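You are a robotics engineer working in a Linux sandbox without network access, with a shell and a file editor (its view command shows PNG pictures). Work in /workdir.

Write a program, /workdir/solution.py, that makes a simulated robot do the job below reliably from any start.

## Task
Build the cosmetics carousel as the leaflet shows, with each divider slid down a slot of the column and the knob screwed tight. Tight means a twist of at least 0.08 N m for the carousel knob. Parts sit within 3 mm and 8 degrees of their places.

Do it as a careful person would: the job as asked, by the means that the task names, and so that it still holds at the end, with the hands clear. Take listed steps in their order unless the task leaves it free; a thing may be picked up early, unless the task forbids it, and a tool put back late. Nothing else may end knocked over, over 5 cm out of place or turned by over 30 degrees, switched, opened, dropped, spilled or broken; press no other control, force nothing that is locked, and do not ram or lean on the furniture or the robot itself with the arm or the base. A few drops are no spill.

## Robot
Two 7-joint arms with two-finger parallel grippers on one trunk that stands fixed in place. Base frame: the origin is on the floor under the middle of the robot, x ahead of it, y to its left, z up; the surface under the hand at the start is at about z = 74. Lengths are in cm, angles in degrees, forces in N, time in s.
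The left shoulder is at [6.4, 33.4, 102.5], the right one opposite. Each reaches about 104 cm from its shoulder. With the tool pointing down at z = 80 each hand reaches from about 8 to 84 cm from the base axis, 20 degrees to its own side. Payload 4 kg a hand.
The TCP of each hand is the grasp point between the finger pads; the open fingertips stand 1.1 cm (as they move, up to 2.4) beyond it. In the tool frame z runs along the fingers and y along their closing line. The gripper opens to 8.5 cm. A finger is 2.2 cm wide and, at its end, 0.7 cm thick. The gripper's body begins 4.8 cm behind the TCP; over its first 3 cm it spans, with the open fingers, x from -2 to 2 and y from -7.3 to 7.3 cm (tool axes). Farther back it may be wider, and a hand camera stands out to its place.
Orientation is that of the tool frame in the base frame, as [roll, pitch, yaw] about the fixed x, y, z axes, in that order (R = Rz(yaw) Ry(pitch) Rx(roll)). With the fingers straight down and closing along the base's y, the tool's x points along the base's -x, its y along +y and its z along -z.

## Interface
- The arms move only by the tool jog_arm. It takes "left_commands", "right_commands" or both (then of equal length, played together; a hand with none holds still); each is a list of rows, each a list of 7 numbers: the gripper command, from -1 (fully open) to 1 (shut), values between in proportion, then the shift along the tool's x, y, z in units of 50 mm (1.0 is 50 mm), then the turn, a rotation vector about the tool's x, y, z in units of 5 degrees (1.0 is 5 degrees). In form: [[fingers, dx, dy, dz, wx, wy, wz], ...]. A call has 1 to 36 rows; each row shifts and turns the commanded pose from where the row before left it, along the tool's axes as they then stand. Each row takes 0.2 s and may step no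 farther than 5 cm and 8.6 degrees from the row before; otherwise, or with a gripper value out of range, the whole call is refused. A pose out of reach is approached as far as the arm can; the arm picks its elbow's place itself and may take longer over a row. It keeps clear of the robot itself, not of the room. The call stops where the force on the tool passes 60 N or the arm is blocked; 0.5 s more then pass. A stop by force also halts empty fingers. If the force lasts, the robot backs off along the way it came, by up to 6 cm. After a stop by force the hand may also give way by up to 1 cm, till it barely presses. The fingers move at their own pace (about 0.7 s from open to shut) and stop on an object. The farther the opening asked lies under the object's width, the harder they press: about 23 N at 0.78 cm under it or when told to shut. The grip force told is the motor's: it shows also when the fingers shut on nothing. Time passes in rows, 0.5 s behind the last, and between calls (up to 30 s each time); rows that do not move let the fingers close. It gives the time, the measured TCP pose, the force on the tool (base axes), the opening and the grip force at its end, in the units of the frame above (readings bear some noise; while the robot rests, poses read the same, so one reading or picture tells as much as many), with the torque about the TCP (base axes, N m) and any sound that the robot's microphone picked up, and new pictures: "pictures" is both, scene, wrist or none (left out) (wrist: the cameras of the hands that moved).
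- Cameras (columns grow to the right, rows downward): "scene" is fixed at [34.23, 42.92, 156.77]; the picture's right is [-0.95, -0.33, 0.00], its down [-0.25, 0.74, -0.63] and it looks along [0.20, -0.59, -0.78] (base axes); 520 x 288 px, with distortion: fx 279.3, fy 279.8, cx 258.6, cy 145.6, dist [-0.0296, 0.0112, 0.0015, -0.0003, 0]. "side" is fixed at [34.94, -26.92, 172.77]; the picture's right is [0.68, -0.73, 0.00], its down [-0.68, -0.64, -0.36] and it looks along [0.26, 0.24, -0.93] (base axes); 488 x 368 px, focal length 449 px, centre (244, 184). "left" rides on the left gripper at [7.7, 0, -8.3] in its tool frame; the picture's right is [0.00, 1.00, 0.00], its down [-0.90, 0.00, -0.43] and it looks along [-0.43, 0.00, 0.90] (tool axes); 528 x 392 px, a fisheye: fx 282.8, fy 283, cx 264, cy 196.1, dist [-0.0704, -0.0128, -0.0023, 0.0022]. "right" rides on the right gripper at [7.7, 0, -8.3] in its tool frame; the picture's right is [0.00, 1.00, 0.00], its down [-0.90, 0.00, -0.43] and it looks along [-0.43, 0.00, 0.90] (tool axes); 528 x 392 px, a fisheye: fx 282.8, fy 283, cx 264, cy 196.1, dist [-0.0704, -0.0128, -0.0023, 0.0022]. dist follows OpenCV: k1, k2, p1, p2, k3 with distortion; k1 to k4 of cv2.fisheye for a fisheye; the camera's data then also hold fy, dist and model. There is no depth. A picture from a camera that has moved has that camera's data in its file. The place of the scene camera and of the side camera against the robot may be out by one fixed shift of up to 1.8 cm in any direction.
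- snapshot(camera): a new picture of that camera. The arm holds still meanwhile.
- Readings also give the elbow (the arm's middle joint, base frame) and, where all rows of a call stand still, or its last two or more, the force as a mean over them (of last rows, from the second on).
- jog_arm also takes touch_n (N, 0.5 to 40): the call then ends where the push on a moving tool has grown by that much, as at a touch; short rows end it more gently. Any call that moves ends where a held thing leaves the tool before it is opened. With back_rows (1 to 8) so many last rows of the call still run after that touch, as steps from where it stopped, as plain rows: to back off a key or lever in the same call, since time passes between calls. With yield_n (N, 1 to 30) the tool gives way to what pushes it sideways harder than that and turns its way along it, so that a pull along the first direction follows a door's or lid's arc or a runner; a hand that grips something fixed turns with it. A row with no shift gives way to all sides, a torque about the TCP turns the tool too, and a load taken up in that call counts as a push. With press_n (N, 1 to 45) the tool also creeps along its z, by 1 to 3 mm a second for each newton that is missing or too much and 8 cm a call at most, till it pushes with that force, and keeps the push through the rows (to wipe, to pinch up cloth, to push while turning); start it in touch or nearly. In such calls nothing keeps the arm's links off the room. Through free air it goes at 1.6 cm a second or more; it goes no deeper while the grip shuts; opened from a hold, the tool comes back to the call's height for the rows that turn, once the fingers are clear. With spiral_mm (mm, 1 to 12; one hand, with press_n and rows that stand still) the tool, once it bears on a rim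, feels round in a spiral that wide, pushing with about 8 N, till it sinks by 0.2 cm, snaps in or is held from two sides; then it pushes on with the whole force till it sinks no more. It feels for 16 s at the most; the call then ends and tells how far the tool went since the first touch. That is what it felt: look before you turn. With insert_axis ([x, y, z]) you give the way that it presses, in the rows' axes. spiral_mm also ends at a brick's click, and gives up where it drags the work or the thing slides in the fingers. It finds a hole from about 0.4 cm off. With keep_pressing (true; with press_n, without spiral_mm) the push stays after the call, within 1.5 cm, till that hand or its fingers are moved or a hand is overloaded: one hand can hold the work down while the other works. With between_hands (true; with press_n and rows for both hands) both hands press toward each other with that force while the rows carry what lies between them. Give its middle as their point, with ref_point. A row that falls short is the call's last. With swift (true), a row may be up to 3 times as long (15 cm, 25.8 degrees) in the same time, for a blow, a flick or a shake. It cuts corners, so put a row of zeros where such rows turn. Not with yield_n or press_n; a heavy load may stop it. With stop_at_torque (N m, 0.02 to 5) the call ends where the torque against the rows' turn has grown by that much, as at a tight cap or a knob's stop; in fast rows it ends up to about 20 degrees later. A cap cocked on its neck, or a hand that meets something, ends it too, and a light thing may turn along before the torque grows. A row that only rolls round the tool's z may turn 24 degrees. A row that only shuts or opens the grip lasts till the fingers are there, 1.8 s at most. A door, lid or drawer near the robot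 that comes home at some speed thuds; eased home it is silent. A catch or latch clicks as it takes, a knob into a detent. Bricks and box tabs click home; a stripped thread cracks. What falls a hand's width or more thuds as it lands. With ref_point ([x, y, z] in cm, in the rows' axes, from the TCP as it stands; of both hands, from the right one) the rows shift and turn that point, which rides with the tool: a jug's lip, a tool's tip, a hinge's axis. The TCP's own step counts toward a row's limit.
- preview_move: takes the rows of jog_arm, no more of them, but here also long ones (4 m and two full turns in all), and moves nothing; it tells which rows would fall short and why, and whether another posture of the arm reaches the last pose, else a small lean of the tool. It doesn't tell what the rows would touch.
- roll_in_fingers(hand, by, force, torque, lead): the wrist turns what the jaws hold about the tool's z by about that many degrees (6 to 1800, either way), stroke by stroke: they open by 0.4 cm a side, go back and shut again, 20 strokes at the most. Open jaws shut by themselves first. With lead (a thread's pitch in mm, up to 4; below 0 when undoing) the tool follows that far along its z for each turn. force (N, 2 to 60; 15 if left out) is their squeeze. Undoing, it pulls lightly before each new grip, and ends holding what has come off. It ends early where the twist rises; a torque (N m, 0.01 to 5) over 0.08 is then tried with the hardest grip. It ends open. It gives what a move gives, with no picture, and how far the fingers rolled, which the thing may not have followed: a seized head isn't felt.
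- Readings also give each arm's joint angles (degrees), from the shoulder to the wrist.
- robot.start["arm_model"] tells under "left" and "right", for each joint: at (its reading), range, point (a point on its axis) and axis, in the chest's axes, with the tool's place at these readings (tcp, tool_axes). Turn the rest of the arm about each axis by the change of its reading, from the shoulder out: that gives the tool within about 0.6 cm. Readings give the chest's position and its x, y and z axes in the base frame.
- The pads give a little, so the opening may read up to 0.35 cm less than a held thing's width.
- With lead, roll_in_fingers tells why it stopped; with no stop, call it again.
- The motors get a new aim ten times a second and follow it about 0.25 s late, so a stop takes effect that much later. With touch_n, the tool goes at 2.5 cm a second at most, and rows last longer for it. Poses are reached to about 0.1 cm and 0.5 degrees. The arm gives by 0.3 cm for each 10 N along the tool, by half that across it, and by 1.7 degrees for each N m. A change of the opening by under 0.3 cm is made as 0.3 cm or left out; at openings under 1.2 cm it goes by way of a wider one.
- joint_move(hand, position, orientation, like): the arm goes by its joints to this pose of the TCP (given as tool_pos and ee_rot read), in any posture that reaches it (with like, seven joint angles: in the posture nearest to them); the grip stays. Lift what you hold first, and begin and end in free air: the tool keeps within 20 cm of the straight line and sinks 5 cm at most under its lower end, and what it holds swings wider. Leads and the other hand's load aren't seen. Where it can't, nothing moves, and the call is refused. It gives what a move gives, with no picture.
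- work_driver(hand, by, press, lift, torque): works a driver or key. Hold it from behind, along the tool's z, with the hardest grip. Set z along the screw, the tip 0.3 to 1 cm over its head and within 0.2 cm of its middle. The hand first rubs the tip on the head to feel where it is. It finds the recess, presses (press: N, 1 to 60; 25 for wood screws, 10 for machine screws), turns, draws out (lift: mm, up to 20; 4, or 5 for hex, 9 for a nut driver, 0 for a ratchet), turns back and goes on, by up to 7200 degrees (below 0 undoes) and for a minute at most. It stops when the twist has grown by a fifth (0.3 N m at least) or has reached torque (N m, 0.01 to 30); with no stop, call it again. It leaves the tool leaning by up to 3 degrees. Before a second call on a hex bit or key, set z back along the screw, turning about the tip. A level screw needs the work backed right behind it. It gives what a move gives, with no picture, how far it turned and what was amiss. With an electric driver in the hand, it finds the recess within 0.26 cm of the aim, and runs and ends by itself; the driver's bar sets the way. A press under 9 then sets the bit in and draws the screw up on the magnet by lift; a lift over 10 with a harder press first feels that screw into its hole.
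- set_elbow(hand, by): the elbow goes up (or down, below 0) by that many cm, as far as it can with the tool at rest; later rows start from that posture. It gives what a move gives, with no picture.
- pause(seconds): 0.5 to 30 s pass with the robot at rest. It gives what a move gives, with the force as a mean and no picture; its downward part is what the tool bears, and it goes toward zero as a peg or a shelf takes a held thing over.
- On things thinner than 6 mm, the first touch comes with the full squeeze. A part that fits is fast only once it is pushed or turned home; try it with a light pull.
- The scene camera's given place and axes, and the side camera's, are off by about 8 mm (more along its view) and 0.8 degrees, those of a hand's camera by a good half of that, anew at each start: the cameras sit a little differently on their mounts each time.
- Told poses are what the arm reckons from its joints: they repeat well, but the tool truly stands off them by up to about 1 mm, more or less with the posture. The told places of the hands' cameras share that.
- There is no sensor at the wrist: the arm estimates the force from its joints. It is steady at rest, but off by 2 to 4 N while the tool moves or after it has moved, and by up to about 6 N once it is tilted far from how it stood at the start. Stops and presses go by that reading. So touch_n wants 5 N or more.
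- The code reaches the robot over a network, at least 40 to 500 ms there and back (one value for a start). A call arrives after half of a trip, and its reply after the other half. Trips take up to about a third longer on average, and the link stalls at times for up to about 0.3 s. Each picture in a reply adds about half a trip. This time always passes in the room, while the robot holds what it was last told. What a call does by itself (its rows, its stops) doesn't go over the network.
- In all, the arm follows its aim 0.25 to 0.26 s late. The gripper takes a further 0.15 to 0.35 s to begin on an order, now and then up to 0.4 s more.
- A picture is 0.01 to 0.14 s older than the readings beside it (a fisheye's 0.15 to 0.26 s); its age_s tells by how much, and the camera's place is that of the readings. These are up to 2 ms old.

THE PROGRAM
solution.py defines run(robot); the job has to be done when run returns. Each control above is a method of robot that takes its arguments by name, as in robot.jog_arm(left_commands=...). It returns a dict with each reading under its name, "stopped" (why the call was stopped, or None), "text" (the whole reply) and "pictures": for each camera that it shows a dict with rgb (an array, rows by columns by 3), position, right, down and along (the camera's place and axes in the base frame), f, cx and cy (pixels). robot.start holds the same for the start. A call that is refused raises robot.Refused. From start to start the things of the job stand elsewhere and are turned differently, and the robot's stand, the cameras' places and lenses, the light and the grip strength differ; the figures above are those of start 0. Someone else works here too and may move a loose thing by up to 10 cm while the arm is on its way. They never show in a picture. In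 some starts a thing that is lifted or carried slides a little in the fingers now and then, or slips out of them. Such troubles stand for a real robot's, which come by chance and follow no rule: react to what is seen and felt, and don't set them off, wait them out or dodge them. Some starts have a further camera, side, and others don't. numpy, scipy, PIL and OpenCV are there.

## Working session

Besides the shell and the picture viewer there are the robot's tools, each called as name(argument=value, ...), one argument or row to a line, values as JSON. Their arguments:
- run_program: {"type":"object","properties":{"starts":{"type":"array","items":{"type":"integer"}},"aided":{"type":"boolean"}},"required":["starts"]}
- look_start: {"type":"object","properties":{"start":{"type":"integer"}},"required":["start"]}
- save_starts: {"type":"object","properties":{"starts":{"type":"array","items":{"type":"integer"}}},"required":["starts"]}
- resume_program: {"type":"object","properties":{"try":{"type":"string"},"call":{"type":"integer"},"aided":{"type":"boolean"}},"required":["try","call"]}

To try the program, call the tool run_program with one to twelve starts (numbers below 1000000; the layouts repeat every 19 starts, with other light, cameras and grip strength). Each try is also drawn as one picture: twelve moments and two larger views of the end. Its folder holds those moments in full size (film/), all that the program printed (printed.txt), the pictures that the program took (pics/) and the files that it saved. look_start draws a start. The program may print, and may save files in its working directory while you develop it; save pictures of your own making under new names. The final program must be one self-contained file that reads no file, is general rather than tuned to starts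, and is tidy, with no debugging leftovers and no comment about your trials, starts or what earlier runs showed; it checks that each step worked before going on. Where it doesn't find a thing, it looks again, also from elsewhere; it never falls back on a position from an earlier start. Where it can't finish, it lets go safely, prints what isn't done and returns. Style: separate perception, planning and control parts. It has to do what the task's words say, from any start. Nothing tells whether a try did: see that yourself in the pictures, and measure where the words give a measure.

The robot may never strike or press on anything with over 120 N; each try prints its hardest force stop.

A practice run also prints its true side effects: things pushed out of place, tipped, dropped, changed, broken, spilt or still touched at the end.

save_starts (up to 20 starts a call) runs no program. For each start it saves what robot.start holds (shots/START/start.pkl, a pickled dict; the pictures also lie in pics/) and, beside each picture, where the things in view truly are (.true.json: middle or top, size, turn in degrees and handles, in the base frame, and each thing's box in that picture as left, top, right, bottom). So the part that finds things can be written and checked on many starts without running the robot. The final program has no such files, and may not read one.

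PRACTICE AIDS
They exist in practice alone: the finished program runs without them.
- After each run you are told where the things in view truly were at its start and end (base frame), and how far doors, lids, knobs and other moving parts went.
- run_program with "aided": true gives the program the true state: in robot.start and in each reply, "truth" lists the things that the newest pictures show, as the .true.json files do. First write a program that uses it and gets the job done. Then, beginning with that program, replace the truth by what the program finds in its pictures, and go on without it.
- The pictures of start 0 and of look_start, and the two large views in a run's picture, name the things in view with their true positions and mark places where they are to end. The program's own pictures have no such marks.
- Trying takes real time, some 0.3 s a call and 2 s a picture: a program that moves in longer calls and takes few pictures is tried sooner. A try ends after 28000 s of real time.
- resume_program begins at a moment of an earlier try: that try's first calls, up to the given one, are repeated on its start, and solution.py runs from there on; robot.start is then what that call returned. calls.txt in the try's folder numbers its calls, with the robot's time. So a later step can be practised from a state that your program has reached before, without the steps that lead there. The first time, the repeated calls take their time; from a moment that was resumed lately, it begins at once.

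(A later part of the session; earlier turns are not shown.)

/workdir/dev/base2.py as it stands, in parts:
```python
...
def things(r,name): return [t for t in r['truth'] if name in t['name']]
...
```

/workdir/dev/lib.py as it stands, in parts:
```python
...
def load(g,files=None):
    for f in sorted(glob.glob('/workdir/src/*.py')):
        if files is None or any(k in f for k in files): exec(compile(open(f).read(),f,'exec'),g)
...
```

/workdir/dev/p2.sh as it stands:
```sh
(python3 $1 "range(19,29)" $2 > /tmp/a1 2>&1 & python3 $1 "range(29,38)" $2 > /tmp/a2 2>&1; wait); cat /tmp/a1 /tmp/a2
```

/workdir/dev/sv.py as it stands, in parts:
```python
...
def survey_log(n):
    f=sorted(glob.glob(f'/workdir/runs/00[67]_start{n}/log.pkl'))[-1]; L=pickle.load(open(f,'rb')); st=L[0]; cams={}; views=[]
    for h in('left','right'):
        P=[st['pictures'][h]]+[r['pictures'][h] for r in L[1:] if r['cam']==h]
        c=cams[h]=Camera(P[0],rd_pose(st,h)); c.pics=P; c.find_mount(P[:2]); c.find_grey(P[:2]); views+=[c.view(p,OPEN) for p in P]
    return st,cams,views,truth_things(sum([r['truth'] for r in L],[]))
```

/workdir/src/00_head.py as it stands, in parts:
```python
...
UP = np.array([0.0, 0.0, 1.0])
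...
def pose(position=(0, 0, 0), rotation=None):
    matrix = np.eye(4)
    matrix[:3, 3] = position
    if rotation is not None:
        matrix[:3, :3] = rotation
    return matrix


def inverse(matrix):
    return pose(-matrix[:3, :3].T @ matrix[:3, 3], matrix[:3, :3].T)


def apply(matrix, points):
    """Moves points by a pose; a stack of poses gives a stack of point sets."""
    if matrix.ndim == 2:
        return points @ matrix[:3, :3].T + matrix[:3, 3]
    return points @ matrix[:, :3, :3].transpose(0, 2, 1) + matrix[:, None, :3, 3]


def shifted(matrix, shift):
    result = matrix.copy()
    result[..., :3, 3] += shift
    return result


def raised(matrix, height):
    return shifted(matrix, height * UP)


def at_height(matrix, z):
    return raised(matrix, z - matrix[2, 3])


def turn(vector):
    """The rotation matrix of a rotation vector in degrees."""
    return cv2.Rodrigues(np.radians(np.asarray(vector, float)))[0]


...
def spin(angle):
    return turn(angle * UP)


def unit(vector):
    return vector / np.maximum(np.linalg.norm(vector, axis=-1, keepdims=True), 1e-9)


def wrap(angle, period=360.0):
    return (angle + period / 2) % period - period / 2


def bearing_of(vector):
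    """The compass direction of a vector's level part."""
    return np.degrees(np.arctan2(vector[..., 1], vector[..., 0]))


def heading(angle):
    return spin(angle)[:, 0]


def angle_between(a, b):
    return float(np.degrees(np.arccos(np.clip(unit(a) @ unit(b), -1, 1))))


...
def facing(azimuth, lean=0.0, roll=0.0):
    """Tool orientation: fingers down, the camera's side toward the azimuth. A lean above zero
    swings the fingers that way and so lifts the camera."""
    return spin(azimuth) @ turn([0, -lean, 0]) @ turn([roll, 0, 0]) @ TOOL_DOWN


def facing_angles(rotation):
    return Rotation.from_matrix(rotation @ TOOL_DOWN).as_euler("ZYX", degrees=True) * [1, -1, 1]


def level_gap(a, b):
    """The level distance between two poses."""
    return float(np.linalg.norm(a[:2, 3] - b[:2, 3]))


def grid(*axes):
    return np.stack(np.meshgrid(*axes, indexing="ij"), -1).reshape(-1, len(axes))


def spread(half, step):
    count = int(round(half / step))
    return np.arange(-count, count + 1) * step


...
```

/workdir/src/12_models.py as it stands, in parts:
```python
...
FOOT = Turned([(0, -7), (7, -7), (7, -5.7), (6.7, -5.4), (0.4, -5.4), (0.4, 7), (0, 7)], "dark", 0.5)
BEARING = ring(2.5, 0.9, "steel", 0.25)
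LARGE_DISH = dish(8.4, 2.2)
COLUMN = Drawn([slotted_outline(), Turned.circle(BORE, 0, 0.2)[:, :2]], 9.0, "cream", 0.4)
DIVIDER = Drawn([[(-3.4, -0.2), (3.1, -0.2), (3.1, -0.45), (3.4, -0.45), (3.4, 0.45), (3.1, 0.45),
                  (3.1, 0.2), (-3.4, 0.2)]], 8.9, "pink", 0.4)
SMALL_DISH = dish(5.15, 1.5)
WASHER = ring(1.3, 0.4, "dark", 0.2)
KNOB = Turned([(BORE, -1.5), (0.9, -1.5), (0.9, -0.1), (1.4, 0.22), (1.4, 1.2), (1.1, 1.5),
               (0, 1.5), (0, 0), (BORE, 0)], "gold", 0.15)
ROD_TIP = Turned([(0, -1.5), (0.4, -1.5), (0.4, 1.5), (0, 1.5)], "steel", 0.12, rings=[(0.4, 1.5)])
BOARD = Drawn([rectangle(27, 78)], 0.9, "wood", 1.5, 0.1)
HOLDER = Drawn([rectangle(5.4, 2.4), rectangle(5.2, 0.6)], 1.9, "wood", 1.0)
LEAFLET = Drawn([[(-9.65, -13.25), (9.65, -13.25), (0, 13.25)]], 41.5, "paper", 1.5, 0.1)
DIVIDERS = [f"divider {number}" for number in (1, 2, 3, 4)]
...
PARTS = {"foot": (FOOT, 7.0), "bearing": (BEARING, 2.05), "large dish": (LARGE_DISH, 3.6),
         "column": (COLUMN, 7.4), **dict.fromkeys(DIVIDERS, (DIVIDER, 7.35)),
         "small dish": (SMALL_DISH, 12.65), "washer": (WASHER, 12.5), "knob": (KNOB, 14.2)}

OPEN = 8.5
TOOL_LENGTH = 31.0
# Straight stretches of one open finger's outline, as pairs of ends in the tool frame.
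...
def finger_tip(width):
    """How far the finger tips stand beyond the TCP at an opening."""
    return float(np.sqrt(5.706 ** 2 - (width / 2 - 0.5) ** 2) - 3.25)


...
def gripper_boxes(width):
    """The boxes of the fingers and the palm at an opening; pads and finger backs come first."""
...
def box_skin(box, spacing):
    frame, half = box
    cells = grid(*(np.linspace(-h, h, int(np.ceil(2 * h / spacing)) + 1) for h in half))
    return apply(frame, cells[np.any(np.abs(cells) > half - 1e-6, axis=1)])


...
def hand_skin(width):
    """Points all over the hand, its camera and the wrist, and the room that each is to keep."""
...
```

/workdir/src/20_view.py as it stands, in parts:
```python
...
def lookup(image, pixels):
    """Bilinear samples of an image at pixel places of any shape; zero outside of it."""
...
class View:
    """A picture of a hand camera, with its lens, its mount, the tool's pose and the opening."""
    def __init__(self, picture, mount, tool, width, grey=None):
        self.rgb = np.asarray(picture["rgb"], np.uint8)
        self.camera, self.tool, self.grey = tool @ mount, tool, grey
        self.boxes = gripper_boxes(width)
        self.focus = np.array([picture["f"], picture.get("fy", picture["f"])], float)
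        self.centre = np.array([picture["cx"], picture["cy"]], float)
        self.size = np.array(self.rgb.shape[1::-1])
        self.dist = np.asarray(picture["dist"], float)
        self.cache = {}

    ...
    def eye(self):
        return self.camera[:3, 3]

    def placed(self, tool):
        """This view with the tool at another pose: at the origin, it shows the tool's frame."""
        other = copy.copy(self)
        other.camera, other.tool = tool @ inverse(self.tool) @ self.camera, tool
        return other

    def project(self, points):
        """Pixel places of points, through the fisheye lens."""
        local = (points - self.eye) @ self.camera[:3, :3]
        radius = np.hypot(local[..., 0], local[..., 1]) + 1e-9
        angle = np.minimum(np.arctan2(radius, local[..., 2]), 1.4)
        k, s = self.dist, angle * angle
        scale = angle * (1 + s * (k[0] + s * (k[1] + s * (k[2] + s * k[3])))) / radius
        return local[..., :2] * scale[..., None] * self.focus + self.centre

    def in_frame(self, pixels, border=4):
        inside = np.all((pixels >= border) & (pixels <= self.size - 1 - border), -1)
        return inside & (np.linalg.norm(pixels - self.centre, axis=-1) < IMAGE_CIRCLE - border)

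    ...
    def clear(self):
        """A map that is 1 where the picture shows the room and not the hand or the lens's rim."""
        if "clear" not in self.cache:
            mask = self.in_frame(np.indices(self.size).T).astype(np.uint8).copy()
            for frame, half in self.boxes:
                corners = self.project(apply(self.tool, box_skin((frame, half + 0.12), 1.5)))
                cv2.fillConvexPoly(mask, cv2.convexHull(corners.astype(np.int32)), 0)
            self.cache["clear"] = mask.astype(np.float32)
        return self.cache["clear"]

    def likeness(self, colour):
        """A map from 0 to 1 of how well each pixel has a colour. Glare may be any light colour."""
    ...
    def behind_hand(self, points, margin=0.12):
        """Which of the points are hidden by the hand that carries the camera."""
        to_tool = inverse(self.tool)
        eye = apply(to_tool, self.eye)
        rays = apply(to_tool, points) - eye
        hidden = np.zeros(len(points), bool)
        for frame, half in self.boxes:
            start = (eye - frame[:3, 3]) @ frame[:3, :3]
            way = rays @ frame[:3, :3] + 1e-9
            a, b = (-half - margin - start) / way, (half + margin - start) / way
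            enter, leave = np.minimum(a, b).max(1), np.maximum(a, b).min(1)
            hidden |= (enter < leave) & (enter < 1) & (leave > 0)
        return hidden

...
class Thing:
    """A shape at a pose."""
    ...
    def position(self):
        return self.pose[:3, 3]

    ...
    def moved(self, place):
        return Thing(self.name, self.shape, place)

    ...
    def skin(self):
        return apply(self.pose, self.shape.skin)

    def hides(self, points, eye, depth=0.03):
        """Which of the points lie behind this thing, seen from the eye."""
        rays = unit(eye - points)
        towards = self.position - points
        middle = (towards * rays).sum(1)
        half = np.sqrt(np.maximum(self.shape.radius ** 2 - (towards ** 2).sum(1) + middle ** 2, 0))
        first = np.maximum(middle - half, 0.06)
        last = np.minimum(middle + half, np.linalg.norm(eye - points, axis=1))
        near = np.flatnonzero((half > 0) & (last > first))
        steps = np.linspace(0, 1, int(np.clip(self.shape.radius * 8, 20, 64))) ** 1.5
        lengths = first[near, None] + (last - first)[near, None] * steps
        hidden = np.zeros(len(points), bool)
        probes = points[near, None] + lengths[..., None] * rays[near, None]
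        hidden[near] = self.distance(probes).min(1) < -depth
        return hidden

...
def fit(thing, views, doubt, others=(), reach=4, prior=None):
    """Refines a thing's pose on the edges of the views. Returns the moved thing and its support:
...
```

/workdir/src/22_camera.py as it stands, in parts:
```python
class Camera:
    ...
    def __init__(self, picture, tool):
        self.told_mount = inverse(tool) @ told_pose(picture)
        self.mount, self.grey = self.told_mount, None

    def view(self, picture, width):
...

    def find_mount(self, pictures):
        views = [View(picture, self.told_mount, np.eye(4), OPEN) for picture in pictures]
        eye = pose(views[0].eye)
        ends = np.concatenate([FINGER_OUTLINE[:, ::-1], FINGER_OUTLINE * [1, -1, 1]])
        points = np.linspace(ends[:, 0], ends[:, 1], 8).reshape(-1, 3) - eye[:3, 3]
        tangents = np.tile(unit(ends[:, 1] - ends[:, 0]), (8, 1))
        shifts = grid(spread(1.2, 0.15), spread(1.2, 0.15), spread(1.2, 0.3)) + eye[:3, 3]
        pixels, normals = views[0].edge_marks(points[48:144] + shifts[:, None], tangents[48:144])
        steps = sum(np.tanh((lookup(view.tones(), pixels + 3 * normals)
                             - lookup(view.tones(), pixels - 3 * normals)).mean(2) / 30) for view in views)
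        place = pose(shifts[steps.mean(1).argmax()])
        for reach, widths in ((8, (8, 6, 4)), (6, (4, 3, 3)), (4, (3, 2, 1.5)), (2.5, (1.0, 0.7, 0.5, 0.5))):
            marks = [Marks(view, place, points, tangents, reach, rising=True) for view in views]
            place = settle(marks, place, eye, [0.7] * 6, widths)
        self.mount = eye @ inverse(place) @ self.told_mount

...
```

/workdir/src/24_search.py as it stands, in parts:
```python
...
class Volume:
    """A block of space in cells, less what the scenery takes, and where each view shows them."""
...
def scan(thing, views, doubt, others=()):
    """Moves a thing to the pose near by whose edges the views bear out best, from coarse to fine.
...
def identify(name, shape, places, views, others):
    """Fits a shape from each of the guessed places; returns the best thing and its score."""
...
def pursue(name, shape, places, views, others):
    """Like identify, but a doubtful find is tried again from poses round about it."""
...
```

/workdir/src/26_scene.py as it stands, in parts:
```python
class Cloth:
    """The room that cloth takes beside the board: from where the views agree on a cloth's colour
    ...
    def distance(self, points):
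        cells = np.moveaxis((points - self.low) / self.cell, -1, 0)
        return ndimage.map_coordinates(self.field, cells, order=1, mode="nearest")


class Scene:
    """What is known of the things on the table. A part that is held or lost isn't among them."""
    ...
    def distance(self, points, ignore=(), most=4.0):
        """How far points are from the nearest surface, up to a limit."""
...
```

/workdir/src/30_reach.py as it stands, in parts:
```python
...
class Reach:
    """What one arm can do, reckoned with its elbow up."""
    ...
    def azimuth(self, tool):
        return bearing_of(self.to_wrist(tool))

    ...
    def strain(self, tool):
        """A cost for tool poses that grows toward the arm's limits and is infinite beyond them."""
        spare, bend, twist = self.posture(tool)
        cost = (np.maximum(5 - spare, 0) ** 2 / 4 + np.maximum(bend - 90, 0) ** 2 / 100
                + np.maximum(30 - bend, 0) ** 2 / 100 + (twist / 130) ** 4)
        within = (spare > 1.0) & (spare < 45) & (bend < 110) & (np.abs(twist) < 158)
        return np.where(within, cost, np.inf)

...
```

```bash
cd /workdir && python3 - <<'E'
p='src/20_view.py'; s=open(p).read()
s=s.replace('''        self.boxes = gripper_boxes(width)
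''','''        self.boxes, self.held = gripper_boxes(width), None
''')
s=s.replace('''    def project(self, points):
        """Pixel places''','''    def holding(self, held):
        """This view with a thing, given in the tool's frame, counted as part of the hand."""
        other = copy.copy(self)
        other.held, other.cache = held, {key: value for key, value in self.cache.items() if key != "clear"}
        return other

    def project(self, points):
        """Pixel places''')
s=s.replace('''            for frame, half in self.boxes:
                corners = self.project(apply(self.tool, box_skin((frame, half + 0.12), 1.5)))
                cv2.fill''','''            solids = [box_skin((frame, half + 0.12), 1.5) for frame, half in self.boxes]
            for points in solids + ([self.held.skin()] if self.held else []):
                corners = self.project(apply(self.tool, points))
                cv2.fill''')
s=s.replace('''        hidden = np.zeros(len(points), bool)
        for frame, half in self.boxes:''','''        hidden = self.held.hides(rays + eye, eye, -margin) if self.held else np.zeros(len(points), bool)
        for frame, half in self.boxes:''')
s=s.replace('''        half = np.sqrt(np.maximum(self.shape.radius ** 2 - (towards''','''        half = np.sqrt(np.maximum((self.shape.radius - min(depth, 0)) ** 2 - (towards''')
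open(p,'w').write(s)
p='src/22_camera.py'; s=open(p).read()
s=s.replace('''        self.mount, self.grey = self.told_mount, None
''','''        self.mount, self.grey, self.sample = self.told_mount, None, picture
''')
s=s.replace('''    def find_mount(''','''    def foresee(self, tool, width):
        """A stand-in for the view from a tool pose; only its geometry is of use."""
        return View(self.sample, self.mount, tool, width)

    def find_mount(''')
open(p,'w').write(s)
E
cat >> src/26_scene.py <<'E'

    def bare(self, points):
        """From 0 to 1 for points at table height: did the survey show bare table there?"""
        return np.max([lookup(view.clear() * view.likeness("table"), view.project(points))
                       for view in self.survey_views], axis=0)

    def seats(self, name):
        """The poses that a part may take in the carousel."""
        shape, height = PARTS[name]
        middle = at_height(pose(self.things["foot"].position), self.table + height)
        if shape is not DIVIDER:
            return middle @ (SPINS if shape.round else SPINS[::6])
        slots = middle @ pose(rotation=self.things["column"].pose[:3, :3]) @ SPINS[::6] @ pose([-SLOT_RADIUS, 0, 0])
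        filled = [self.things[other].pose for other in self.built if other in DIVIDERS]
        return np.array([slot for slot in slots if all(level_gap(slot, other) > 2 for other in filled)])

    def shift_carousel(self, before, after):
        """Moves all built parts as one of them was seen to have moved, level and about the rod."""
        angle = wrap(bearing_of(after[:3, 0]) - bearing_of(before[:3, 0]), 90)
        motion = pose(after[:3, 3] * [1, 1, 0], spin(angle)) @ pose(before[:3, 3] * [-1, -1, 0])
        for name in self.built:
            self.things[name] = self.things[name].moved(motion @ self.things[name].pose)

    def find_carousel(self, views):
        """Finds the carousel anew by its topmost large part, and returns that part as it is seen."""
        guide = self.things[[name for name in self.built if name in GUIDES][-1]]
        others = self.others(guide.name)
        thing, score = identify(guide.name, guide.shape, [guide.pose], views, others)
        if score < LIKELY or not agrees(thing.pose, guide.pose, 1.0, 0.5, 4):
            low, high = guide.position - (15, 15, guide.shape.half[2]), guide.position + (15, 15, guide.shape.half[2])
            others = self.others(*self.built)
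            guesses = Volume(views, low, high, 0.5, self.scenery).guesses(guide.shape, [low[2]], others, 6)
            thing, score = pursue(guide.name, guide.shape, [g for g in guesses if g[2, 2] > 0.99], views, others)
        if score < LIKELY:
            return None
        self.shift_carousel(guide.pose, thing.pose)
        return thing

    def find_rod_tip(self, views):
        """The middle of the rod's upper end, and its support."""
        foot = self.things["foot"]
        tip = Thing("rod", ROD_TIP, raised(foot.pose, FOOT.half[2] - ROD_TIP.half[2]))
        tip, support = fit(tip, views, (0.15, 0.15, 0.15, 0.2, 0.2, 0.2), self.others("foot"))
        return tip.position + ROD_TIP.half[2] * tip.axis, support


def agrees(a, b, gap, rise, tilt):
    """Whether two poses of a thing agree in level place, in height and in the line of their axes."""
    upright = abs(a[:3, 2] @ b[:3, 2]) > np.cos(np.radians(tilt))
    return level_gap(a, b) < gap and abs(a[2, 3] - b[2, 3]) < rise and upright


def find_in_hand(held, views):
    """Fits a held thing, given in the tool's frame. The jaws fix it along their closing line, but
    it may have slid or swung between them. Returns it with its support."""
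    views = [view.placed(np.eye(4)) for view in views]
    doubt = np.array([0.3, 0.04, 0.3, 1.0, 4.0, 1.0])
    best, support = fit(scan(held, views, doubt)[0], views, doubt, prior=held.pose)
    if support < SURE:
        for angle, slide in itertools.product((-40, -20, -8, 0, 8, 20, 40), (0, 0.6, 1.2)):
            start = held.moved(pose([0, 0, 1.2 + slide], turn([0, angle, 0])) @ pose([0, 0, -1.2]) @ held.pose)
            other, backing = fit(scan(start, views, doubt)[0], views, doubt, prior=start.pose)
            if backing > support + 0.03:
                best, support = other, backing
    return best, support
E
python3 - <<'E'
p='/workdir/src/12_models.py'; s=open(p).read()
s=s.replace('''
OPEN = 8.5''','''GUIDES = ("foot", "large dish", "column", "small dish")
SLOT_RADIUS = 4.4
SPINS = np.array([pose(rotation=spin(angle)) for angle in range(0, 360, 15)])

OPEN = 8.5''')
open(p,'w').write(s)
E
cat > src/32_plan.py <<'E'
# How a shape is pinched, in its own frame: the point between the pads, the closing line, the width
# there, the least height of the finger tips, and from how far over its seat it is let go.
Pinch = collections.namedtuple("Pinch", "anchor axis width floor drop")
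# Where a part is to go: its possible poses, how far above them it sets out, and whether that is
# its seat in the carousel.
Goal = collections.namedtuple("Goal", "places rise final")
Plan = collections.namedtuple("Plan", "arm tool pinch goal")

X, Y = np.eye(3)[:2]
FLIP = pose(rotation=turn([180, 0, 0]))
PINCHES = {
    FOOT: [Pinch((0, 0, 5.2), Y, 0.8, -9, 0.0)],
    BEARING: [Pinch((0, 0, 0), Y, 5.0, -0.55, 0.3)],
    LARGE_DISH: [Pinch((8.25, 0, 0), sign * X, 0.3, -0.5, 0.15) for sign in (1, -1)],
    COLUMN: [Pinch((0, 0, 3.2), Y, 3.6, -9, 0.1)],
    DIVIDER: [Pinch((0.5, 0, 3.15), sign * Y, 0.4, -9, 0.1) for sign in (1, -1)]
    + [Pinch((0, 0, 3.6), sign * X, 6.8, -9, 4.4) for sign in (1, -1)],
    SMALL_DISH: [Pinch((5.0, 0, 0), sign * X, 0.3, -0.17, 0.15) for sign in (1, -1)],
    WASHER: [Pinch((0, 0, 0), Y, 2.6, -0.4, 0.35)],
    KNOB: [Pinch((0, 0, 0.6), Y, 2.8, -9, 0.25)],
}
LEANS = (-45, -36, -25, -12, 0, 12, 24, 35, 45, 55, 63)
PAD_HALF = 1.1


def opening_for(pinch):
    return min(pinch.width + 2.2, OPEN)


def equivalents(thing):
    """The poses of a thing that look alike."""
    if thing.shape.round:
        tipped = spin(bearing_of(thing.axis)) @ turn([0, angle_between(thing.axis, UP), 0])
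        return pose(thing.position, tipped) @ SPINS
    spins = SPINS[::6] if thing.shape is COLUMN else SPINS[:1]
    return thing.pose @ np.concatenate([spins, spins @ FLIP])


def alike(a, b, gap=3.0, angle=25.0):
    """Whether tool poses lie near one another."""
    cosine = (np.sum(a[..., :3, :3] * b[:3, :3], (-1, -2)) - 1) / 2
    return (np.linalg.norm(a[..., :3, 3] - b[:3, 3], axis=-1) < gap) & (cosine > np.cos(np.radians(angle)))


def slant(tools):
    """A cost for tool poses that lean, most of all sideways or with the camera low."""
    x, y, z = np.degrees(np.arcsin(np.clip(np.moveaxis(tools[..., 2, :3], -1, 0), -1, 1)))
    return np.where(x > 0, x / 55, x / 30) ** 2 + (y / 12) ** 2 + 50.0 * (z > 5)


class Planner:
    """Chooses grips, places and ways that the arms can reach and that keep clear of the scene."""

    def __init__(self, scene, arms):
        self.scene, self.arms, self.failed = scene, arms, []

    def room(self, tool, width, held=None, ignore=()):
        """The least gap that the hand, and what it holds, keep to the scene."""
        points, margins = hand_skin(round(width * 5) / 5)
        gap = (self.scene.distance(apply(tool, points), ignore) - margins).min()
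        if held:
            gap = min(gap, self.scene.distance(apply(tool, held.skin()), ignore).min())
        return float(gap)

    def effort(self, arm, tools, rise):
        """The cost of working at tool poses, and up to some height over them."""
        cost = slant(tools) + (arm.reach.strain(tools) + arm.reach.strain(raised(tools, rise))) / 2
        return cost + sum(3.0 * alike(tools, tool) for tool in self.failed)

    def grasps(self, thing):
        """Yields the pinches of a thing, each with a pose of the thing and tool poses that make it."""
        ground = self.scene.floor(thing.position, [thing.name]) + 0.15
        for place, pinch in itertools.product(equivalents(thing), PINCHES[thing.shape]):
            closing, anchor = place[:3, :3] @ pinch.axis, apply(place, np.array(pinch.anchor, float))
            if abs(closing[2]) > 0.6:
                continue
            down = unit(closing[2] * closing - UP)
            upright = np.column_stack([np.cross(closing, down), closing, down])
            floor = max(ground, anchor[2] + pinch.floor - pinch.anchor[2])
            tools = []
            for lean in LEANS:
                rotation = upright @ turn([0, lean, 0])
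                lowest = anchor[2] - np.abs(rotation[2]) @ (PAD_HALF, pinch.width / 2 + 0.72, PAD_HALF)
                focus = anchor + max(floor - lowest, 0) / down[2] * down
                tools.append(pose(focus - (finger_tip(pinch.width) - PAD_HALF) * rotation[:, 2], rotation))
            yield pinch, place, np.array(tools)

    def ends(self, arm, hold, pinch, goal):
        """The tool poses that put a held thing at a goal's places, and their costs."""
        tools = raised(goal.places @ inverse(hold), pinch.drop)
        return tools, self.effort(arm, tools, goal.rise) + pinch.drop

    def best_end(self, name, pinch, tools, costs):
        """The cheapest of the end poses at which the hand has room to hold and to let go."""
        for index in np.argsort(costs)[:8]:
            widths = (pinch.width, opening_for(pinch))
            if costs[index] < np.inf and all(self.room(tools[index], w, ignore=[name]) > -0.05 for w in widths):
                return tools[index], costs[index]
        return None, np.inf

    def crowding(self, name, tool, pinch):
        """A cost for the lack of room round a grasp; infinite where the hand would touch."""
        opening = opening_for(pinch)
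        if self.room(tool, opening) < -0.03 or self.room(tool, pinch.width, ignore=[name]) < -0.03:
            return np.inf
        least = min(self.room(raised(tool, rise), opening) for rise in (0.6, 2.5, 5))
        return 6 * max(0.6 - least, 0) if least > 0 else np.inf

    def transfer(self, thing, goal, earlier=None):
        """The best way to pick a thing up so that the same grip also sets it at the goal, or None."""
        options = []
        for (pinch, place, tools), arm in itertools.product(self.grasps(thing), self.arms):
            costs = 0.5 * self.effort(arm, tools, 6) + 0.005 * level_gap(arm.pose, place)
            if earlier:
                costs += 1.0 - (arm is earlier.arm) * alike(tools, earlier.tool)
            for tool, cost in zip(tools[costs < 20], costs[costs < 20]):
                hold = inverse(tool) @ place
                if thing.shape is KNOB and goal.final and angle_between(-hold[:3, 2], UP) > 3:
                    continue
                ends = self.ends(arm, hold, pinch, goal)
                options.append((cost + ends[1].min(), cost, Plan(arm, tool, pinch, goal), ends))
        best, least = None, 25.0
        for bound, cost, plan, ends in sorted(options, key=lambda option: option[0]):
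            if bound >= least:
                break
            cost += self.crowding(thing.name, plan.tool, plan.pinch)
            if cost < least:
                cost += self.best_end(thing.name, plan.pinch, *ends)[1]
                best, least = (plan, cost) if cost < least else (best, least)
        return best

    def free_spot(self, name, wish, radius):
        """The place on the bare table in front of the board, near the wished one, with room round it."""
        front = self.scene.things["board"].position[0] - BOARD.half[0]
        spots = grid(np.arange(front - 18, front - 3, 1.5), spread(42, 1.5), [self.scene.table])
        costs = 0.1 * np.linalg.norm(spots[:, :2] - wish, axis=1)
        for thing in self.scene.others(name):
            gaps = thing.distance(spots + min(thing.position[2] - self.scene.table, 3) * UP)
            costs += np.maximum(radius - 5 * (thing.shape is BOARD) - gaps, 0) ** 2 / 8
        for offset in (np.zeros(3), *(0.5 * radius * heading(angle) for angle in range(0, 360, 60))):
            costs += 1 - self.scene.bare(spots + offset)
        return spots[costs.argmin()]

    def resting(self, name, lying=False):
        """The goal of setting a part down on the free table, upright or on its side."""
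        shape = PARTS[name][0]
        side = np.sign(self.scene.things[name].position[1]) if name in self.scene.things else 0
        wish, radius = ((46, 0), 15) if shape is FOOT else ((48, 25 * side), shape.half[0] + 10)
        spot = pose(self.free_spot(name, wish, radius) + shape.half[0 if lying else 2] * UP)
        turns = [pose(rotation=turn([0, angle, 0])) for angle in ((90, -90) if lying else (0,))]
        return Goal(np.concatenate([spot @ SPINS @ tipped for tipped in turns]), 4.0, False)

    def seated(self, name):
        """The goal of setting a part in its seat, from over the rod's tip or the column's top."""
        shape, height = PARTS[name]
        entry = PARTS["column"][1] + COLUMN.half[2] if shape is DIVIDER else 2 * FOOT.half[2]
        return Goal(self.scene.seats(name), entry - height + shape.half[2], True)

    def next_move(self, name, earlier=None):
        """Plans a part's way to its seat; if no grip serves for that, to a better rest on the table."""
        thing = self.scene.things[name]
        goals = [self.resting] if name == "foot" else [self.seated, self.resting]
        if name == "knob":
            goals.append(functools.partial(self.resting, lying=True))
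        for goal in goals:
            plan = self.transfer(thing, goal(name), earlier)
            if plan:
                return plan
        return None

    def peeks(self, arm, tool):
        """Two tool poses over a given one from which to look at what lies under the hand."""
        inward = unit((arm.reach.shoulder - tool[:3, 3]) * [1, 1, 0])
        across = unit(tool[:3, 1] * [1, 1, 0]) * (1 if tool[:3, 1] @ inward > 0 else -1)
        for rise, shift in ((11, 5 * across), (11, -5 * across), (11, 4 * across + 4 * inward), (8, 4 * inward)):
            high = shifted(raised(tool, rise), shift)
            if arm.reach.strain(high) < 8 and self.room(high, arm.opening) > 1:
                return [high, raised(tool, 5)]
        return [raised(tool, 7), raised(tool, 4.5)]

    def sights(self, arm, tool, points):
        """Two tool poses, level with a given one, from which the camera sees points past the hand
        and its load, from different sides; the one nearer to the given pose comes last."""
        view = arm.camera.foresee(tool, arm.width).holding(arm.held)
        shifts = grid(spread(15, 1.5), spread(15, 1.5), [0])
        seeming = (points - shifts[:, None]).reshape(-1, 3)
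        seen = view.in_frame(view.project(seeming), 30) & ~view.behind_hand(seeming, 0.4)
        rays = points.mean(0) - shifts - view.eye
        costs = (30 * (1 - seen.reshape(len(shifts), -1).mean(1)) + np.linalg.norm(rays, axis=1)
                 + 0.5 * np.linalg.norm(shifts, axis=1) + arm.reach.strain(pose() @ tool + pose_shifts(shifts)))
        chosen = []
        for index in np.argsort(costs)[:200]:
            apart = all(angle_between(rays[index], rays[other]) > 22 for other in chosen)
            if len(chosen) < 2 and apart and self.room(shifted(tool, shifts[index]), arm.width, arm.held) > 0.5:
                chosen.append(index)
        return [shifted(tool, shifts[index]) for index in chosen[::-1]] or [tool]

    def ways(self, arm, goal):
        """Yields lists of waypoints to a tool pose: straight, then over ever greater heights."""
        def pulled_in(tool):
            inward = unit((arm.reach.shoulder - tool[:3, 3]) * [1, 1, 0])
            choices = [shifted(tool, pull * inward) for pull in (0, 3, 6, 10, 15, -5)]
            return next((choice for choice in choices if arm.reach.strain(choice) < 4), tool)

        yield [goal]
        start = arm.pose
        for rise in (0, 2, 4, 7, 10, 14, 18, 23):
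            height = max(start[2, 3], goal[2, 3]) + rise
            first, last = (pulled_in(at_height(end, height)) for end in (start, goal))
            yield [first, last, goal]
            upright = [pulled_in(pose(end[:3, 3], facing(facing_angles(end[:3, :3])[0]))) for end in (first, last)]
            yield [first, *upright, last, goal]

    def route(self, arm, goal):
        """Waypoints to a tool pose, in reach and clear of the scene, or None."""
        width = arm.width if arm.held else max(arm.width, arm.opening)
        ends = [(end, self.room(end, width, arm.held)) for end in (arm.pose, goal)]
        best, least = None, 1.5
        for way in self.ways(arm, goal):
            way = [b for a, b in zip([arm.pose, *way], way) if b is goal or not alike(a, b, 0.3, 1)]
            tools = np.array(arm.sweep(way, 2.0, 6.0))
            if np.isinf(arm.reach.strain(tools[2:])).any():
                continue
            lack = 0.0
            for tool in tools:
                wanted = min(2.0, *(gap + 0.15 * level_gap(tool, end) for end, gap in ends))
                gap = self.room(tool, width, arm.held)
                lack = max(lack, (wanted - gap) * (1 if gap > 0.3 else 5))
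                if lack >= least:
                    break
            if lack < 0.15:
                return way
            best, least = (way, lack) if lack < least else (best, least)
        return best


E
python3 - <<'E'
p='/workdir/src/32_plan.py'; s=open(p).read()
s=s.replace('''        costs = (30 * (1 - seen.reshape(len(shifts), -1).mean(1)) + np.linalg.norm(rays, axis=1)
                 + 0.5 * np.linalg.norm(shifts, axis=1) + arm.reach.strain(pose() @ tool + pose_shifts(shifts)))
''','''        tools = shifted(np.tile(tool, (len(shifts), 1, 1)), shifts)
        costs = (30 * (1 - seen.reshape(len(shifts), -1).mean(1)) + np.linalg.norm(rays, axis=1)
                 + 0.5 * np.linalg.norm(shifts, axis=1) + arm.reach.strain(tools))
''').replace("self.room(shifted(tool, shifts[index]), arm.width","self.room(tools[index], arm.width").replace("return [shifted(tool, shifts[index]) for index in chosen[::-1]] or [tool]","return list(tools[chosen[::-1]]) or [tool]")
open(p,'w').write(s)
E
cat > dev/p1.py <<'E'
# planner dry run on cached surveys
from sv import *
class FA:
    def __init__(s,side,st,cam):
        s.side=side; s.reach=Reach(side,st); s.camera=cam; s.opening=s.width=OPEN; s.held=None; s.park()
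    def park(s): s.pose=pose([32,48 if s.side=='left' else -48,102],facing(0)); s.azimuth=0
    def sweep(s,w,step=4.5,ts=8.): return s.reach.sweep(s.pose,s.azimuth,w,step,ts)
    def go(s,T): s.pose=T; a=s.reach.azimuth(T); s.azimuth=a+wrap(facing_angles(T[:3,:3])[0]-a)
def scene_of(n):
    st,cams,views,T=survey_log(n); P,C=pickle.load(open(f'cache/{n}.pkl','rb')); S=Scene()
    for k,p in P.items(): S.things[k]=Thing(k,PARTS[k][0] if k in PARTS else {'board':BOARD,'leaflet':LEAFLET}.get(k,HOLDER),p)
    c=Cloth.__new__(Cloth); c.__dict__=C; S.scenery=[S.things['leaflet'],c]; S.survey_views=views
    k=S.things['knob']; tk=[t for t in T if t.name=='knob'][0]
    k.pose=pose(tk.position,{13:turn([0,73,0]),5:spin(60)@turn([0,90,0])}.get(n%19,turn([tk.tilt,0,0])))
    return S,[FA(h,st,cams[h]) for h in('left','right')]
fa=lambda T:'%d/%d'%tuple(facing_angles(T[:3,:3])[:2].round())
if __name__=='__main__':
  for n in eval(sys.argv[1]):
    S,arms=scene_of(n); PL=Planner(S,arms); out=[]; t0=time.time()
    def travel(a,T):
        w=PL.route(a,T)
        if w is None: out.append('NOROUTE')
        a.go(T)
    for name in PARTS:
        for k in range(4):
            p=PL.next_move(name)
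            if not p: out.append(name+' NOPLAN'); break
            a=p.arm; a.opening=a.width=opening_for(p.pinch)
            for o in arms:
                if o is not a: T=o.pose; az=o.azimuth; o.park(); G=o.pose; o.pose=T; o.azimuth=az; travel(o,G)
            for T in PL.peeks(a,p.tool): travel(a,T)
            th=S.things.pop(name); pl=min(equivalents(th),key=lambda q:np.linalg.norm(apply(q,np.array(p.pinch.anchor,float))-p.tool[:3,3])+9*np.linalg.norm(q[:3,:3]@p.pinch.axis-p.tool[:3,1]))
            a.held=th.moved(inverse(p.tool)@pl); a.width=p.pinch.width; a.go(raised(p.tool,3))
            end,c=PL.best_end(name,p.pinch,*PL.ends(a,a.held.pose,p.pinch,p.goal))
            if p.goal.final:
                top=raised(end,p.goal.rise+1.2-p.pinch.drop); f=S.things['foot'].position
                pts=np.array([[f[0],f[1],z] for z in(86.5,87.2,88)]); ss=PL.sights(a,top,pts)
                for T in ss: travel(a,T)
                if len(ss)<2: out.append('ONESIGHT')
            else: travel(a,raised(end,3))
            S.things[name]=th.moved(raised(end,-p.pinch.drop)@a.held.pose); a.held=None; a.width=a.opening; a.go(raised(end,p.goal.rise+2 if p.goal.final else 5))
            if name[:3]!='div' or n==19: out.append(f"{name[:3]}{a.side[0].upper()} {fa(p.tool)}>{fa(end)}"+('' if p.goal.final else '@%d,%d'%tuple(end[:2,3])))
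            if p.goal.final or name=='foot': S.built.append(name); break
    print(n%19,round(time.time()-t0),' '.join(out),flush=True)
E
sh dev/p2.sh dev/p1.py
```

```text
0 2 fooR 36/0>60/0@37,11 beaR 83/45>135/44 larR 65/0>60/1 colL 19/63>0/-27 divR 0/0>90/0 divR 0/0>0/0 divR 0/-12>180/-12 divL 0/24>-90/23 smaR -15/0>45/-2 wasR -14/0>60/0 knoR 45/0>60/0
1 2 fooL -20/0>-45/0@43,0 beaL -74/45>45/46 larL -28/0>-45/-2 colL -2/0>0/0 smaR -24/0>30/-2 wasR 1/0>45/0 knoR 0/0>45/0
2 2 fooL -34/12>-45/12@43,0 beaL 134/-36>30/-36 larL -37/0>-45/-2 colL -19/12>0/12 smaR -10/0>30/-2 wasR 0/0>45/0 knoR 0/0>45/0
3 2 fooL -49/0>-45/-1@39,0 beaL 128/-36>-105/-36 larL -8/0>-30/-3 colL -15/0>-90/2 smaR 29/0>45/-5 wasR 2/0>45/-1 knoR -120/-12>15/-12@40,-25 knoR 13/0>45/0
4 2 fooL -25/0>-45/0@37,7 beaL 136/-36>-90/-37 larL -22/0>-45/0 colL -34/0>0/0 smaR -14/0>45/-2 wasR 4/0>60/0 knoR 30/0>60/0
5 3 fooL -34/0>-45/0@39,0 beaL 141/-36>-105/-36 larL 48/0>-60/2 colL 35/12>-90/12 smaR -21/0>45/-2 wasR -1/0>45/0 knoL -120/55>45/-35@41,-24 knoL -57/0>-45/0
6 2 fooR 24/12>45/12@45,0 beaL 137/-36>30/-37 larL 8/0>-30/-2 colL -21/0>0/0 smaR -17/12>30/11 wasR -12/12>45/12 knoR 0/0>45/0
7 2 fooL -24/0>-45/0@38,0 beaL 141/-36>-105/-36 larL 12/0>-30/-2 colL -32/12>90/-77 smaR 40/0>45/-1 wasR -4/0>45/-1 knoR 60/-12>15/-12@40,-25 knoR 15/0>45/0
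8 2 fooL -12/0>-45/-1@43,0 beaL 132/-36>30/-37 larL 16/0>-30/-5 colL -40/0>0/0 smaR -26/12>30/9 wasR 6/0>45/0 knoR 0/0>45/0
9 2 fooR 1/12>45/12@39,-1 beaL 128/-36>-120/-37 larL 5/0>-30/-2 colL -27/0>-90/1 smaR -54/0>30/-1 wasR -11/12>45/12 NOROUTE knoL -90/63>-165/-27@46,-25 knoR 15/-25>120/65@48,-26 knoR 3/0>45/0
10 3 fooR 32/0>45/0@38,0 beaL 108/-36>-105/-36 larL -35/0>-60/2 colR 0/55>-180/-86 smaR -56/0>45/2 wasR -18/0>45/-1 knoR 60/0>45/0
11 3 fooL -30/0>-45/0@43,0 beaL 133/-36>30/-37 larL -40/0>-45/1 colL 27/0>0/0 smaR 25/12>30/18 wasR -3/0>45/0 knoL -30/24>-75/24@45,-24 knoR 7/0>45/0
12 2 fooL -19/12>-45/12@42,0 beaL 142/-36>30/-37 larL 1/0>-30/-1 colL -30/0>0/0 smaR -14/12>30/10 wasR -9/12>45/12 knoR 30/0>45/0
13 3 fooL -43/0>-45/0@38,0 beaL 141/-36>-105/-36 larL 10/0>-30/-1 colL -53/12>-90/11 smaR -61/0>45/3 wasR -5/0>45/-1 knoL 0/35>-60/18@40,-25 knoL -60/12>-60/12@40,-25 knoL -60/12>-60/12@40,-25 knoL -60/12>-60/12@40,-25
14 2 fooL -34/12>-45/12@45,0 beaL 137/-36>30/-37 larL -1/0>-30/-3 colL -18/24>0/25 smaR -44/0>30/-1 wasR -14/12>45/12 knoR -90/45>150/-45@46,-24 knoR -30/-36>105/54@47,-26 knoR 4/0>45/0
15 2 fooL -30/0>-45/0@38,0 beaL 108/-36>-105/-37 larL 29/0>-60/-7 colL 32/0>-90/0 smaR -29/0>45/-1 wasR -2/0>45/-1 knoR 60/-25>15/-25@40,-25 knoR 16/0>45/0
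16 2 fooL -34/12>-45/12@45,0 beaL 72/45>-120/43 larL 12/0>-30/1 colL 53/0>0/0 smaR -6/12>30/10 wasR 0/12>45/12 knoR 0/24>75/24@47,-26 knoR 17/0>45/0
17 2 fooL -33/0>-45/0@38,0 beaL 134/-36>-105/-36 larL 18/0>-30/-2 colL 42/24>-90/24 smaR 35/0>45/-2 wasR -6/0>45/-1 knoR 0/0>45/0
18 2 fooL -23/0>-45/0@42,0 beaL 148/-36>30/-36 larL 5/0>-30/-3 colL -29/12>0/12 smaR 41/24>15/28 wasR 28/0>45/0 knoR 75/0>45/0
```

```bash
cd /workdir && python3 - <<'E'
p='src/32_plan.py'; s=open(p).read()
s=s.replace('''# Where a part is to go: its possible poses, how far above them it sets out, and whether that is
# its seat in the carousel.
Goal = collections.namedtuple("Goal", "places rise final")''','''# Where a part is to go: its possible poses with a cost for each, how far above them it sets out,
# and whether that is its seat in the carousel.
Goal = collections.namedtuple("Goal", "places costs rise final")''')
s=s.replace('''    COLUMN: [Pinch((0, 0, 3.2), Y, 3.6, -9, 0.1)],''','''    COLUMN: [Pinch((0, 0, 3.2), Y, 3.6, -9, 0.1), Pinch((0, 0, 1.0), Y, 3.6, -9, 0.2)],''')
s=s.replace('''LEANS =''','''# The turns that lay a shape on its side, about the line along which it is then pinched.
LYING = {COLUMN: 90 * Y, KNOB: 90 * Y, DIVIDER: 90 * X}
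LEANS =''')
s=s.replace('''        tools = raised(goal.places @ inverse(hold), pinch.drop)
        return tools, self.effort(arm, tools, goal.rise) + pinch.drop
''','''        drop = pinch.drop if goal.final else min(pinch.drop, 0.25)
        tools = raised(goal.places @ inverse(hold), drop)
        return tools, self.effort(arm, tools, goal.rise) + goal.costs + drop
''')
s=s.replace('''    def transfer(self, thing, goal, earlier=None):
        """The best way to pick a thing up so that the same grip also sets it at the goal, or None."""''','''    def transfer(self, thing, goal, limit, earlier=None):
        """The best way to pick a thing up so that the same grip also sets it at the goal, or None
        if all cost more than the limit. An earlier plan is kept unless another is clearly better."""''')
s=s.replace('''            if earlier:
                costs += 1.0 - (arm is earlier.arm) * alike(tools, earlier.tool)
''','''            if earlier and arm is earlier.arm:
                costs -= alike(tools, earlier.tool)
''').replace("zip(tools[costs < 20], costs[costs < 20])","zip(tools[costs < limit], costs[costs < limit])").replace("best, least = None, 25.0","best, least = None, limit")
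a=s.index('    def resting('); b=s.index('    def peeks(')
s=s[:a]+'''    def free_place(self, name):
        shape = PARTS[name][0]
        if shape is FOOT:
            return pose(self.free_spot(name, (46, 0), 15))
        side = np.sign(self.scene.things[name].position[1]) if name in self.scene.things else 1
        return pose(self.free_spot(name, (54, 22 * side), shape.half[0] + 10))

    def standing(self, name):
        """The goal of setting a part upright on the free table."""
        return Goal(raised(self.free_place(name), PARTS[name][0].half[2]) @ SPINS, 0.0, 4.0, False)

    def lying(self, name):
        """The goal of laying a part on the free table, turned so that it can be stood up from there."""
        shape = PARTS[name][0]
        tipped = np.array([pose(rotation=turn(sign * LYING[shape])) for sign in (1, -1)])
        spot = raised(self.free_place(name), np.abs(tipped[0, 2, :3]) @ shape.half)
        places, costs = np.concatenate([spot @ SPINS @ tip for tip in tipped]), []
        for place in places:
            ways = bearing_of(-place[:3, 2]) + np.array([0] if shape is KNOB else [0, 180])
            tools = np.array([pose(place[:3, 3], facing(way + back, lean))
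                              for way in ways for back, lean in ((0, 55), (180, -36))])
            costs.append(min(self.effort(arm, tools, 6).min() for arm in self.arms))
        return Goal(places, np.array(costs), 4.0, False)

    def seated(self, name):
        """The goal of setting a part in its seat, from over the rod's tip or the column's top."""
        shape, height = PARTS[name]
        entry = PARTS["column"][1] + COLUMN.half[2] if shape is DIVIDER else 2 * FOOT.half[2]
        return Goal(self.scene.seats(name), 0.0, entry - height + shape.half[2], True)

    def next_move(self, name, earlier=None, regrips=0):
        """Plans a part's way to its seat; if no grip serves well for that, to a better rest. The
        more often the part was set down already, the more awkward a grip is accepted."""
        thing = self.scene.things[name]
        goals = [self.seated] * (name != "foot") + [self.standing] * (name not in DIVIDERS)
        goals = [goal(name) for goal in goals + [self.lying] * (thing.shape in LYING)]
        usual = 6 + 3 * regrips + 5 * (name in DIVIDERS)
        for limit, goal in itertools.product((usual, usual + 5, 40), goals):
            plan = self.transfer(thing, goal, limit, earlier)
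            if plan:
                return plan
        return None

'''+s[b:]
s=s.replace('''    return np.where(x > 0, x / 55, x / 30) ** 2 + (y / 12) ** 2 + 50.0 * (z > 5)''','''    return np.where(x > 0, x / 55, x / 30) ** 2 + (y / 12) ** 2 + np.maximum(z + 25, 0) ** 2 / 30''')
open(p,'w').write(s)
E
sed -i 's/p=PL.next_move(name)/p=PL.next_move(name,None,k)/; s/if name\[:3\]!=.div. or n==19:/if name[:3] in("col","kno") or not p.goal.final and name!="foot":/' dev/p1.py; sh dev/p2.sh dev/p1.py
```

```text
0 2 colL 19/63>0/-27 knoR 45/0>60/0
1 3 beaL 32/0>-15/-1@45,20 colL -2/0>0/0 knoR 0/0>45/0
2 2 colL -19/12>0/12 knoR 0/0>45/0
3 2 colL -15/0>-90/2 knoR -120/-12>15/-12@40,-22 knoR 13/0>45/0
4 2 colL -34/0>0/0 knoR 30/0>60/0
5 2 colL 35/12>-90/12 knoL -120/55>-150/-35@39,-22 knoL -63/0>-45/0
6 2 colL -21/0>0/0 knoR 0/0>45/0
7 2 colL -32/-36>-120/55@42,23 colL -30/0>-90/0 knoR 60/-12>15/-12@40,-22 knoR 15/0>45/0
8 2 colL -40/0>0/0 knoR 0/0>45/0
9 2 colL -27/0>-90/1 NOROUTE knoL -90/63>60/-27@52,-20 knoR -120/-45>105/45@52,-22 knoR 15/0>45/0
10 2 colL -1/35>0/-16@44,37 colR 0/63>0/-27 knoR 60/0>45/0
11 2 colL 27/0>0/0 knoL -30/24>-30/24@45,-22 knoL -52/0>-45/0
12 2 colL -30/0>0/0 knoR 30/0>45/0
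13 3 colL -53/12>-90/11 knoL 0/35>-45/18@40,-22 knoL -45/0>-45/0@40,-22 knoL -45/0>-45/0@40,-22 knoL -45/0>-45/0@40,-22
14 2 colL -18/24>0/25 knoR -90/45>-135/-45@49,-23 knoR 45/-36>120/54@51,-23 knoR 12/0>45/0
15 2 colL 32/0>-90/0 knoR 60/-25>15/-25@40,-22 knoR 16/0>45/0
16 2 colL 53/0>0/0 knoR 0/24>-45/24@50,-22 knoR 15/0>45/0
17 2 colL 42/24>-90/24 knoR 0/0>45/0
18 2 colL -29/12>0/12 knoR 75/0>45/0
```

```bash
cd /workdir && python3 - <<'E'
p='src/32_plan.py'; s=open(p).read()
a=s.index('    def free_place('); b=s.index('    def seated(')
s=s[:a]+'''    def free_places(self, name, height):
        """Poses of any heading over the free table: in the middle for the foot, else to either side."""
        shape = PARTS[name][0]
        wishes = [((46, 0), 15)] if shape is FOOT else [((54, y), shape.half[0] + 10) for y in (-24, 24)]
        return np.concatenate([pose(self.free_spot(name, *wish) + height * UP) @ SPINS for wish in wishes])

    def detour(self, name, places):
        """A cost for carrying a part far, the farther the more."""
        thing = self.scene.things.get(name)
        return 0.01 * np.linalg.norm(places[:, :3, 3] - thing.position, axis=1) if thing else 0.0

    def standing(self, name):
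        """The goal of setting a part upright on the free table."""
        places = self.free_places(name, PARTS[name][0].half[2])
        return Goal(places, self.detour(name, places), 4.0, False)

    def lying(self, name):
        """The goal of laying a part on the free table, turned so that it can be stood up from there."""
        shape = PARTS[name][0]
        tipped = [pose(rotation=turn(sign * LYING[shape])) for sign in (1, -1)]
        spots = self.free_places(name, np.abs(tipped[0][2, :3]) @ shape.half)
        places, costs = np.concatenate([spots @ tip for tip in tipped]), []
        for place in places:
            ways = bearing_of(-place[:3, 2]) + np.array([0] if shape is KNOB else [0, 180])
            tools = np.array([pose(place[:3, 3] + 2 * UP, facing(way + back, lean))
                              for way in ways for back, lean in ((0, 55), (180, -36))])
            efforts = np.min([self.effort(arm, tools, 6) for arm in self.arms], axis=0)
            costs.append(min([20.0] + [effort for tool, effort in zip(tools, efforts)
                                       if effort < 20 and self.room(tool, 5, ignore=[name]) > 0]))
        return Goal(places, np.array(costs) + self.detour(name, places), 4.0, False)

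'''+s[b:]
s=s.replace('''        goals = [goal(name) for goal in goals + [self.lying] * (thing.shape in LYING)]
''','''        goals = [functools.lru_cache(goal) for goal in goals + [self.lying] * (thing.shape in LYING)]
''').replace("self.transfer(thing, goal, limit, earlier)\n            if plan","self.transfer(thing, goal(name), limit, earlier)\n            if plan")
open(p,'w').write(s)
E
sh dev/p2.sh dev/p1.py
```

```text
0 2 colL 19/63>0/-27 knoR 45/0>60/0
1 3 beaL 32/0>-15/-1@45,20 colL -2/0>0/0 knoR 0/0>45/0
2 2 colL -19/12>0/12 knoR 0/0>45/0
3 2 colL -15/0>-90/2 knoR 0/12>60/12@42,23 knoR 55/0>45/0
4 2 colL -34/0>0/0 knoR 30/0>60/0
5 2 colL 35/12>-90/12 knoL -120/55>45/-35@41,-23 knoL -57/0>-45/0
6 2 colL -21/0>0/0 knoR 0/0>45/0
7 2 colL -32/-36>-135/55@41,-23 colL -45/0>-90/0 knoR 60/-12>15/-12@40,-23 knoR 15/0>45/0
8 2 colL -40/0>0/0 knoR 0/0>45/0
9 2 colL -27/0>-90/1 NOROUTE knoL -90/63>60/-27@50,-23 knoR -120/-45>-15/45@50,24 knoL -17/0>-45/0
10 2 colL -1/24>-135/63@41,-21 colL -45/0>-90/0 knoR 60/0>45/0
11 2 colL 27/0>0/0 knoR 30/24>75/24@46,23 knoL -9/0>-45/0
12 2 colL -30/0>0/0 knoR 30/0>45/0
13 3 colL -53/12>-90/11 knoR 0/24>45/7@42,24 knoL 45/-36>-135/54@41,-23 knoL -65/0>-45/0
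14 3 colL -18/24>0/25 knoR 75/-36>120/54@52,22 knoL 120/-45>-120/45@51,-22 knoR 11/0>45/0
15 2 colL 32/0>-90/0 knoR 60/-25>15/-25@40,-23 knoR 16/0>45/0
16 2 colL 53/0>0/0 knoR 0/24>60/24@51,23 knoL -17/0>-45/0
17 2 colL 42/24>-90/24 knoR 0/0>45/0
18 2 colL -29/12>0/12 knoR 75/0>45/0
```

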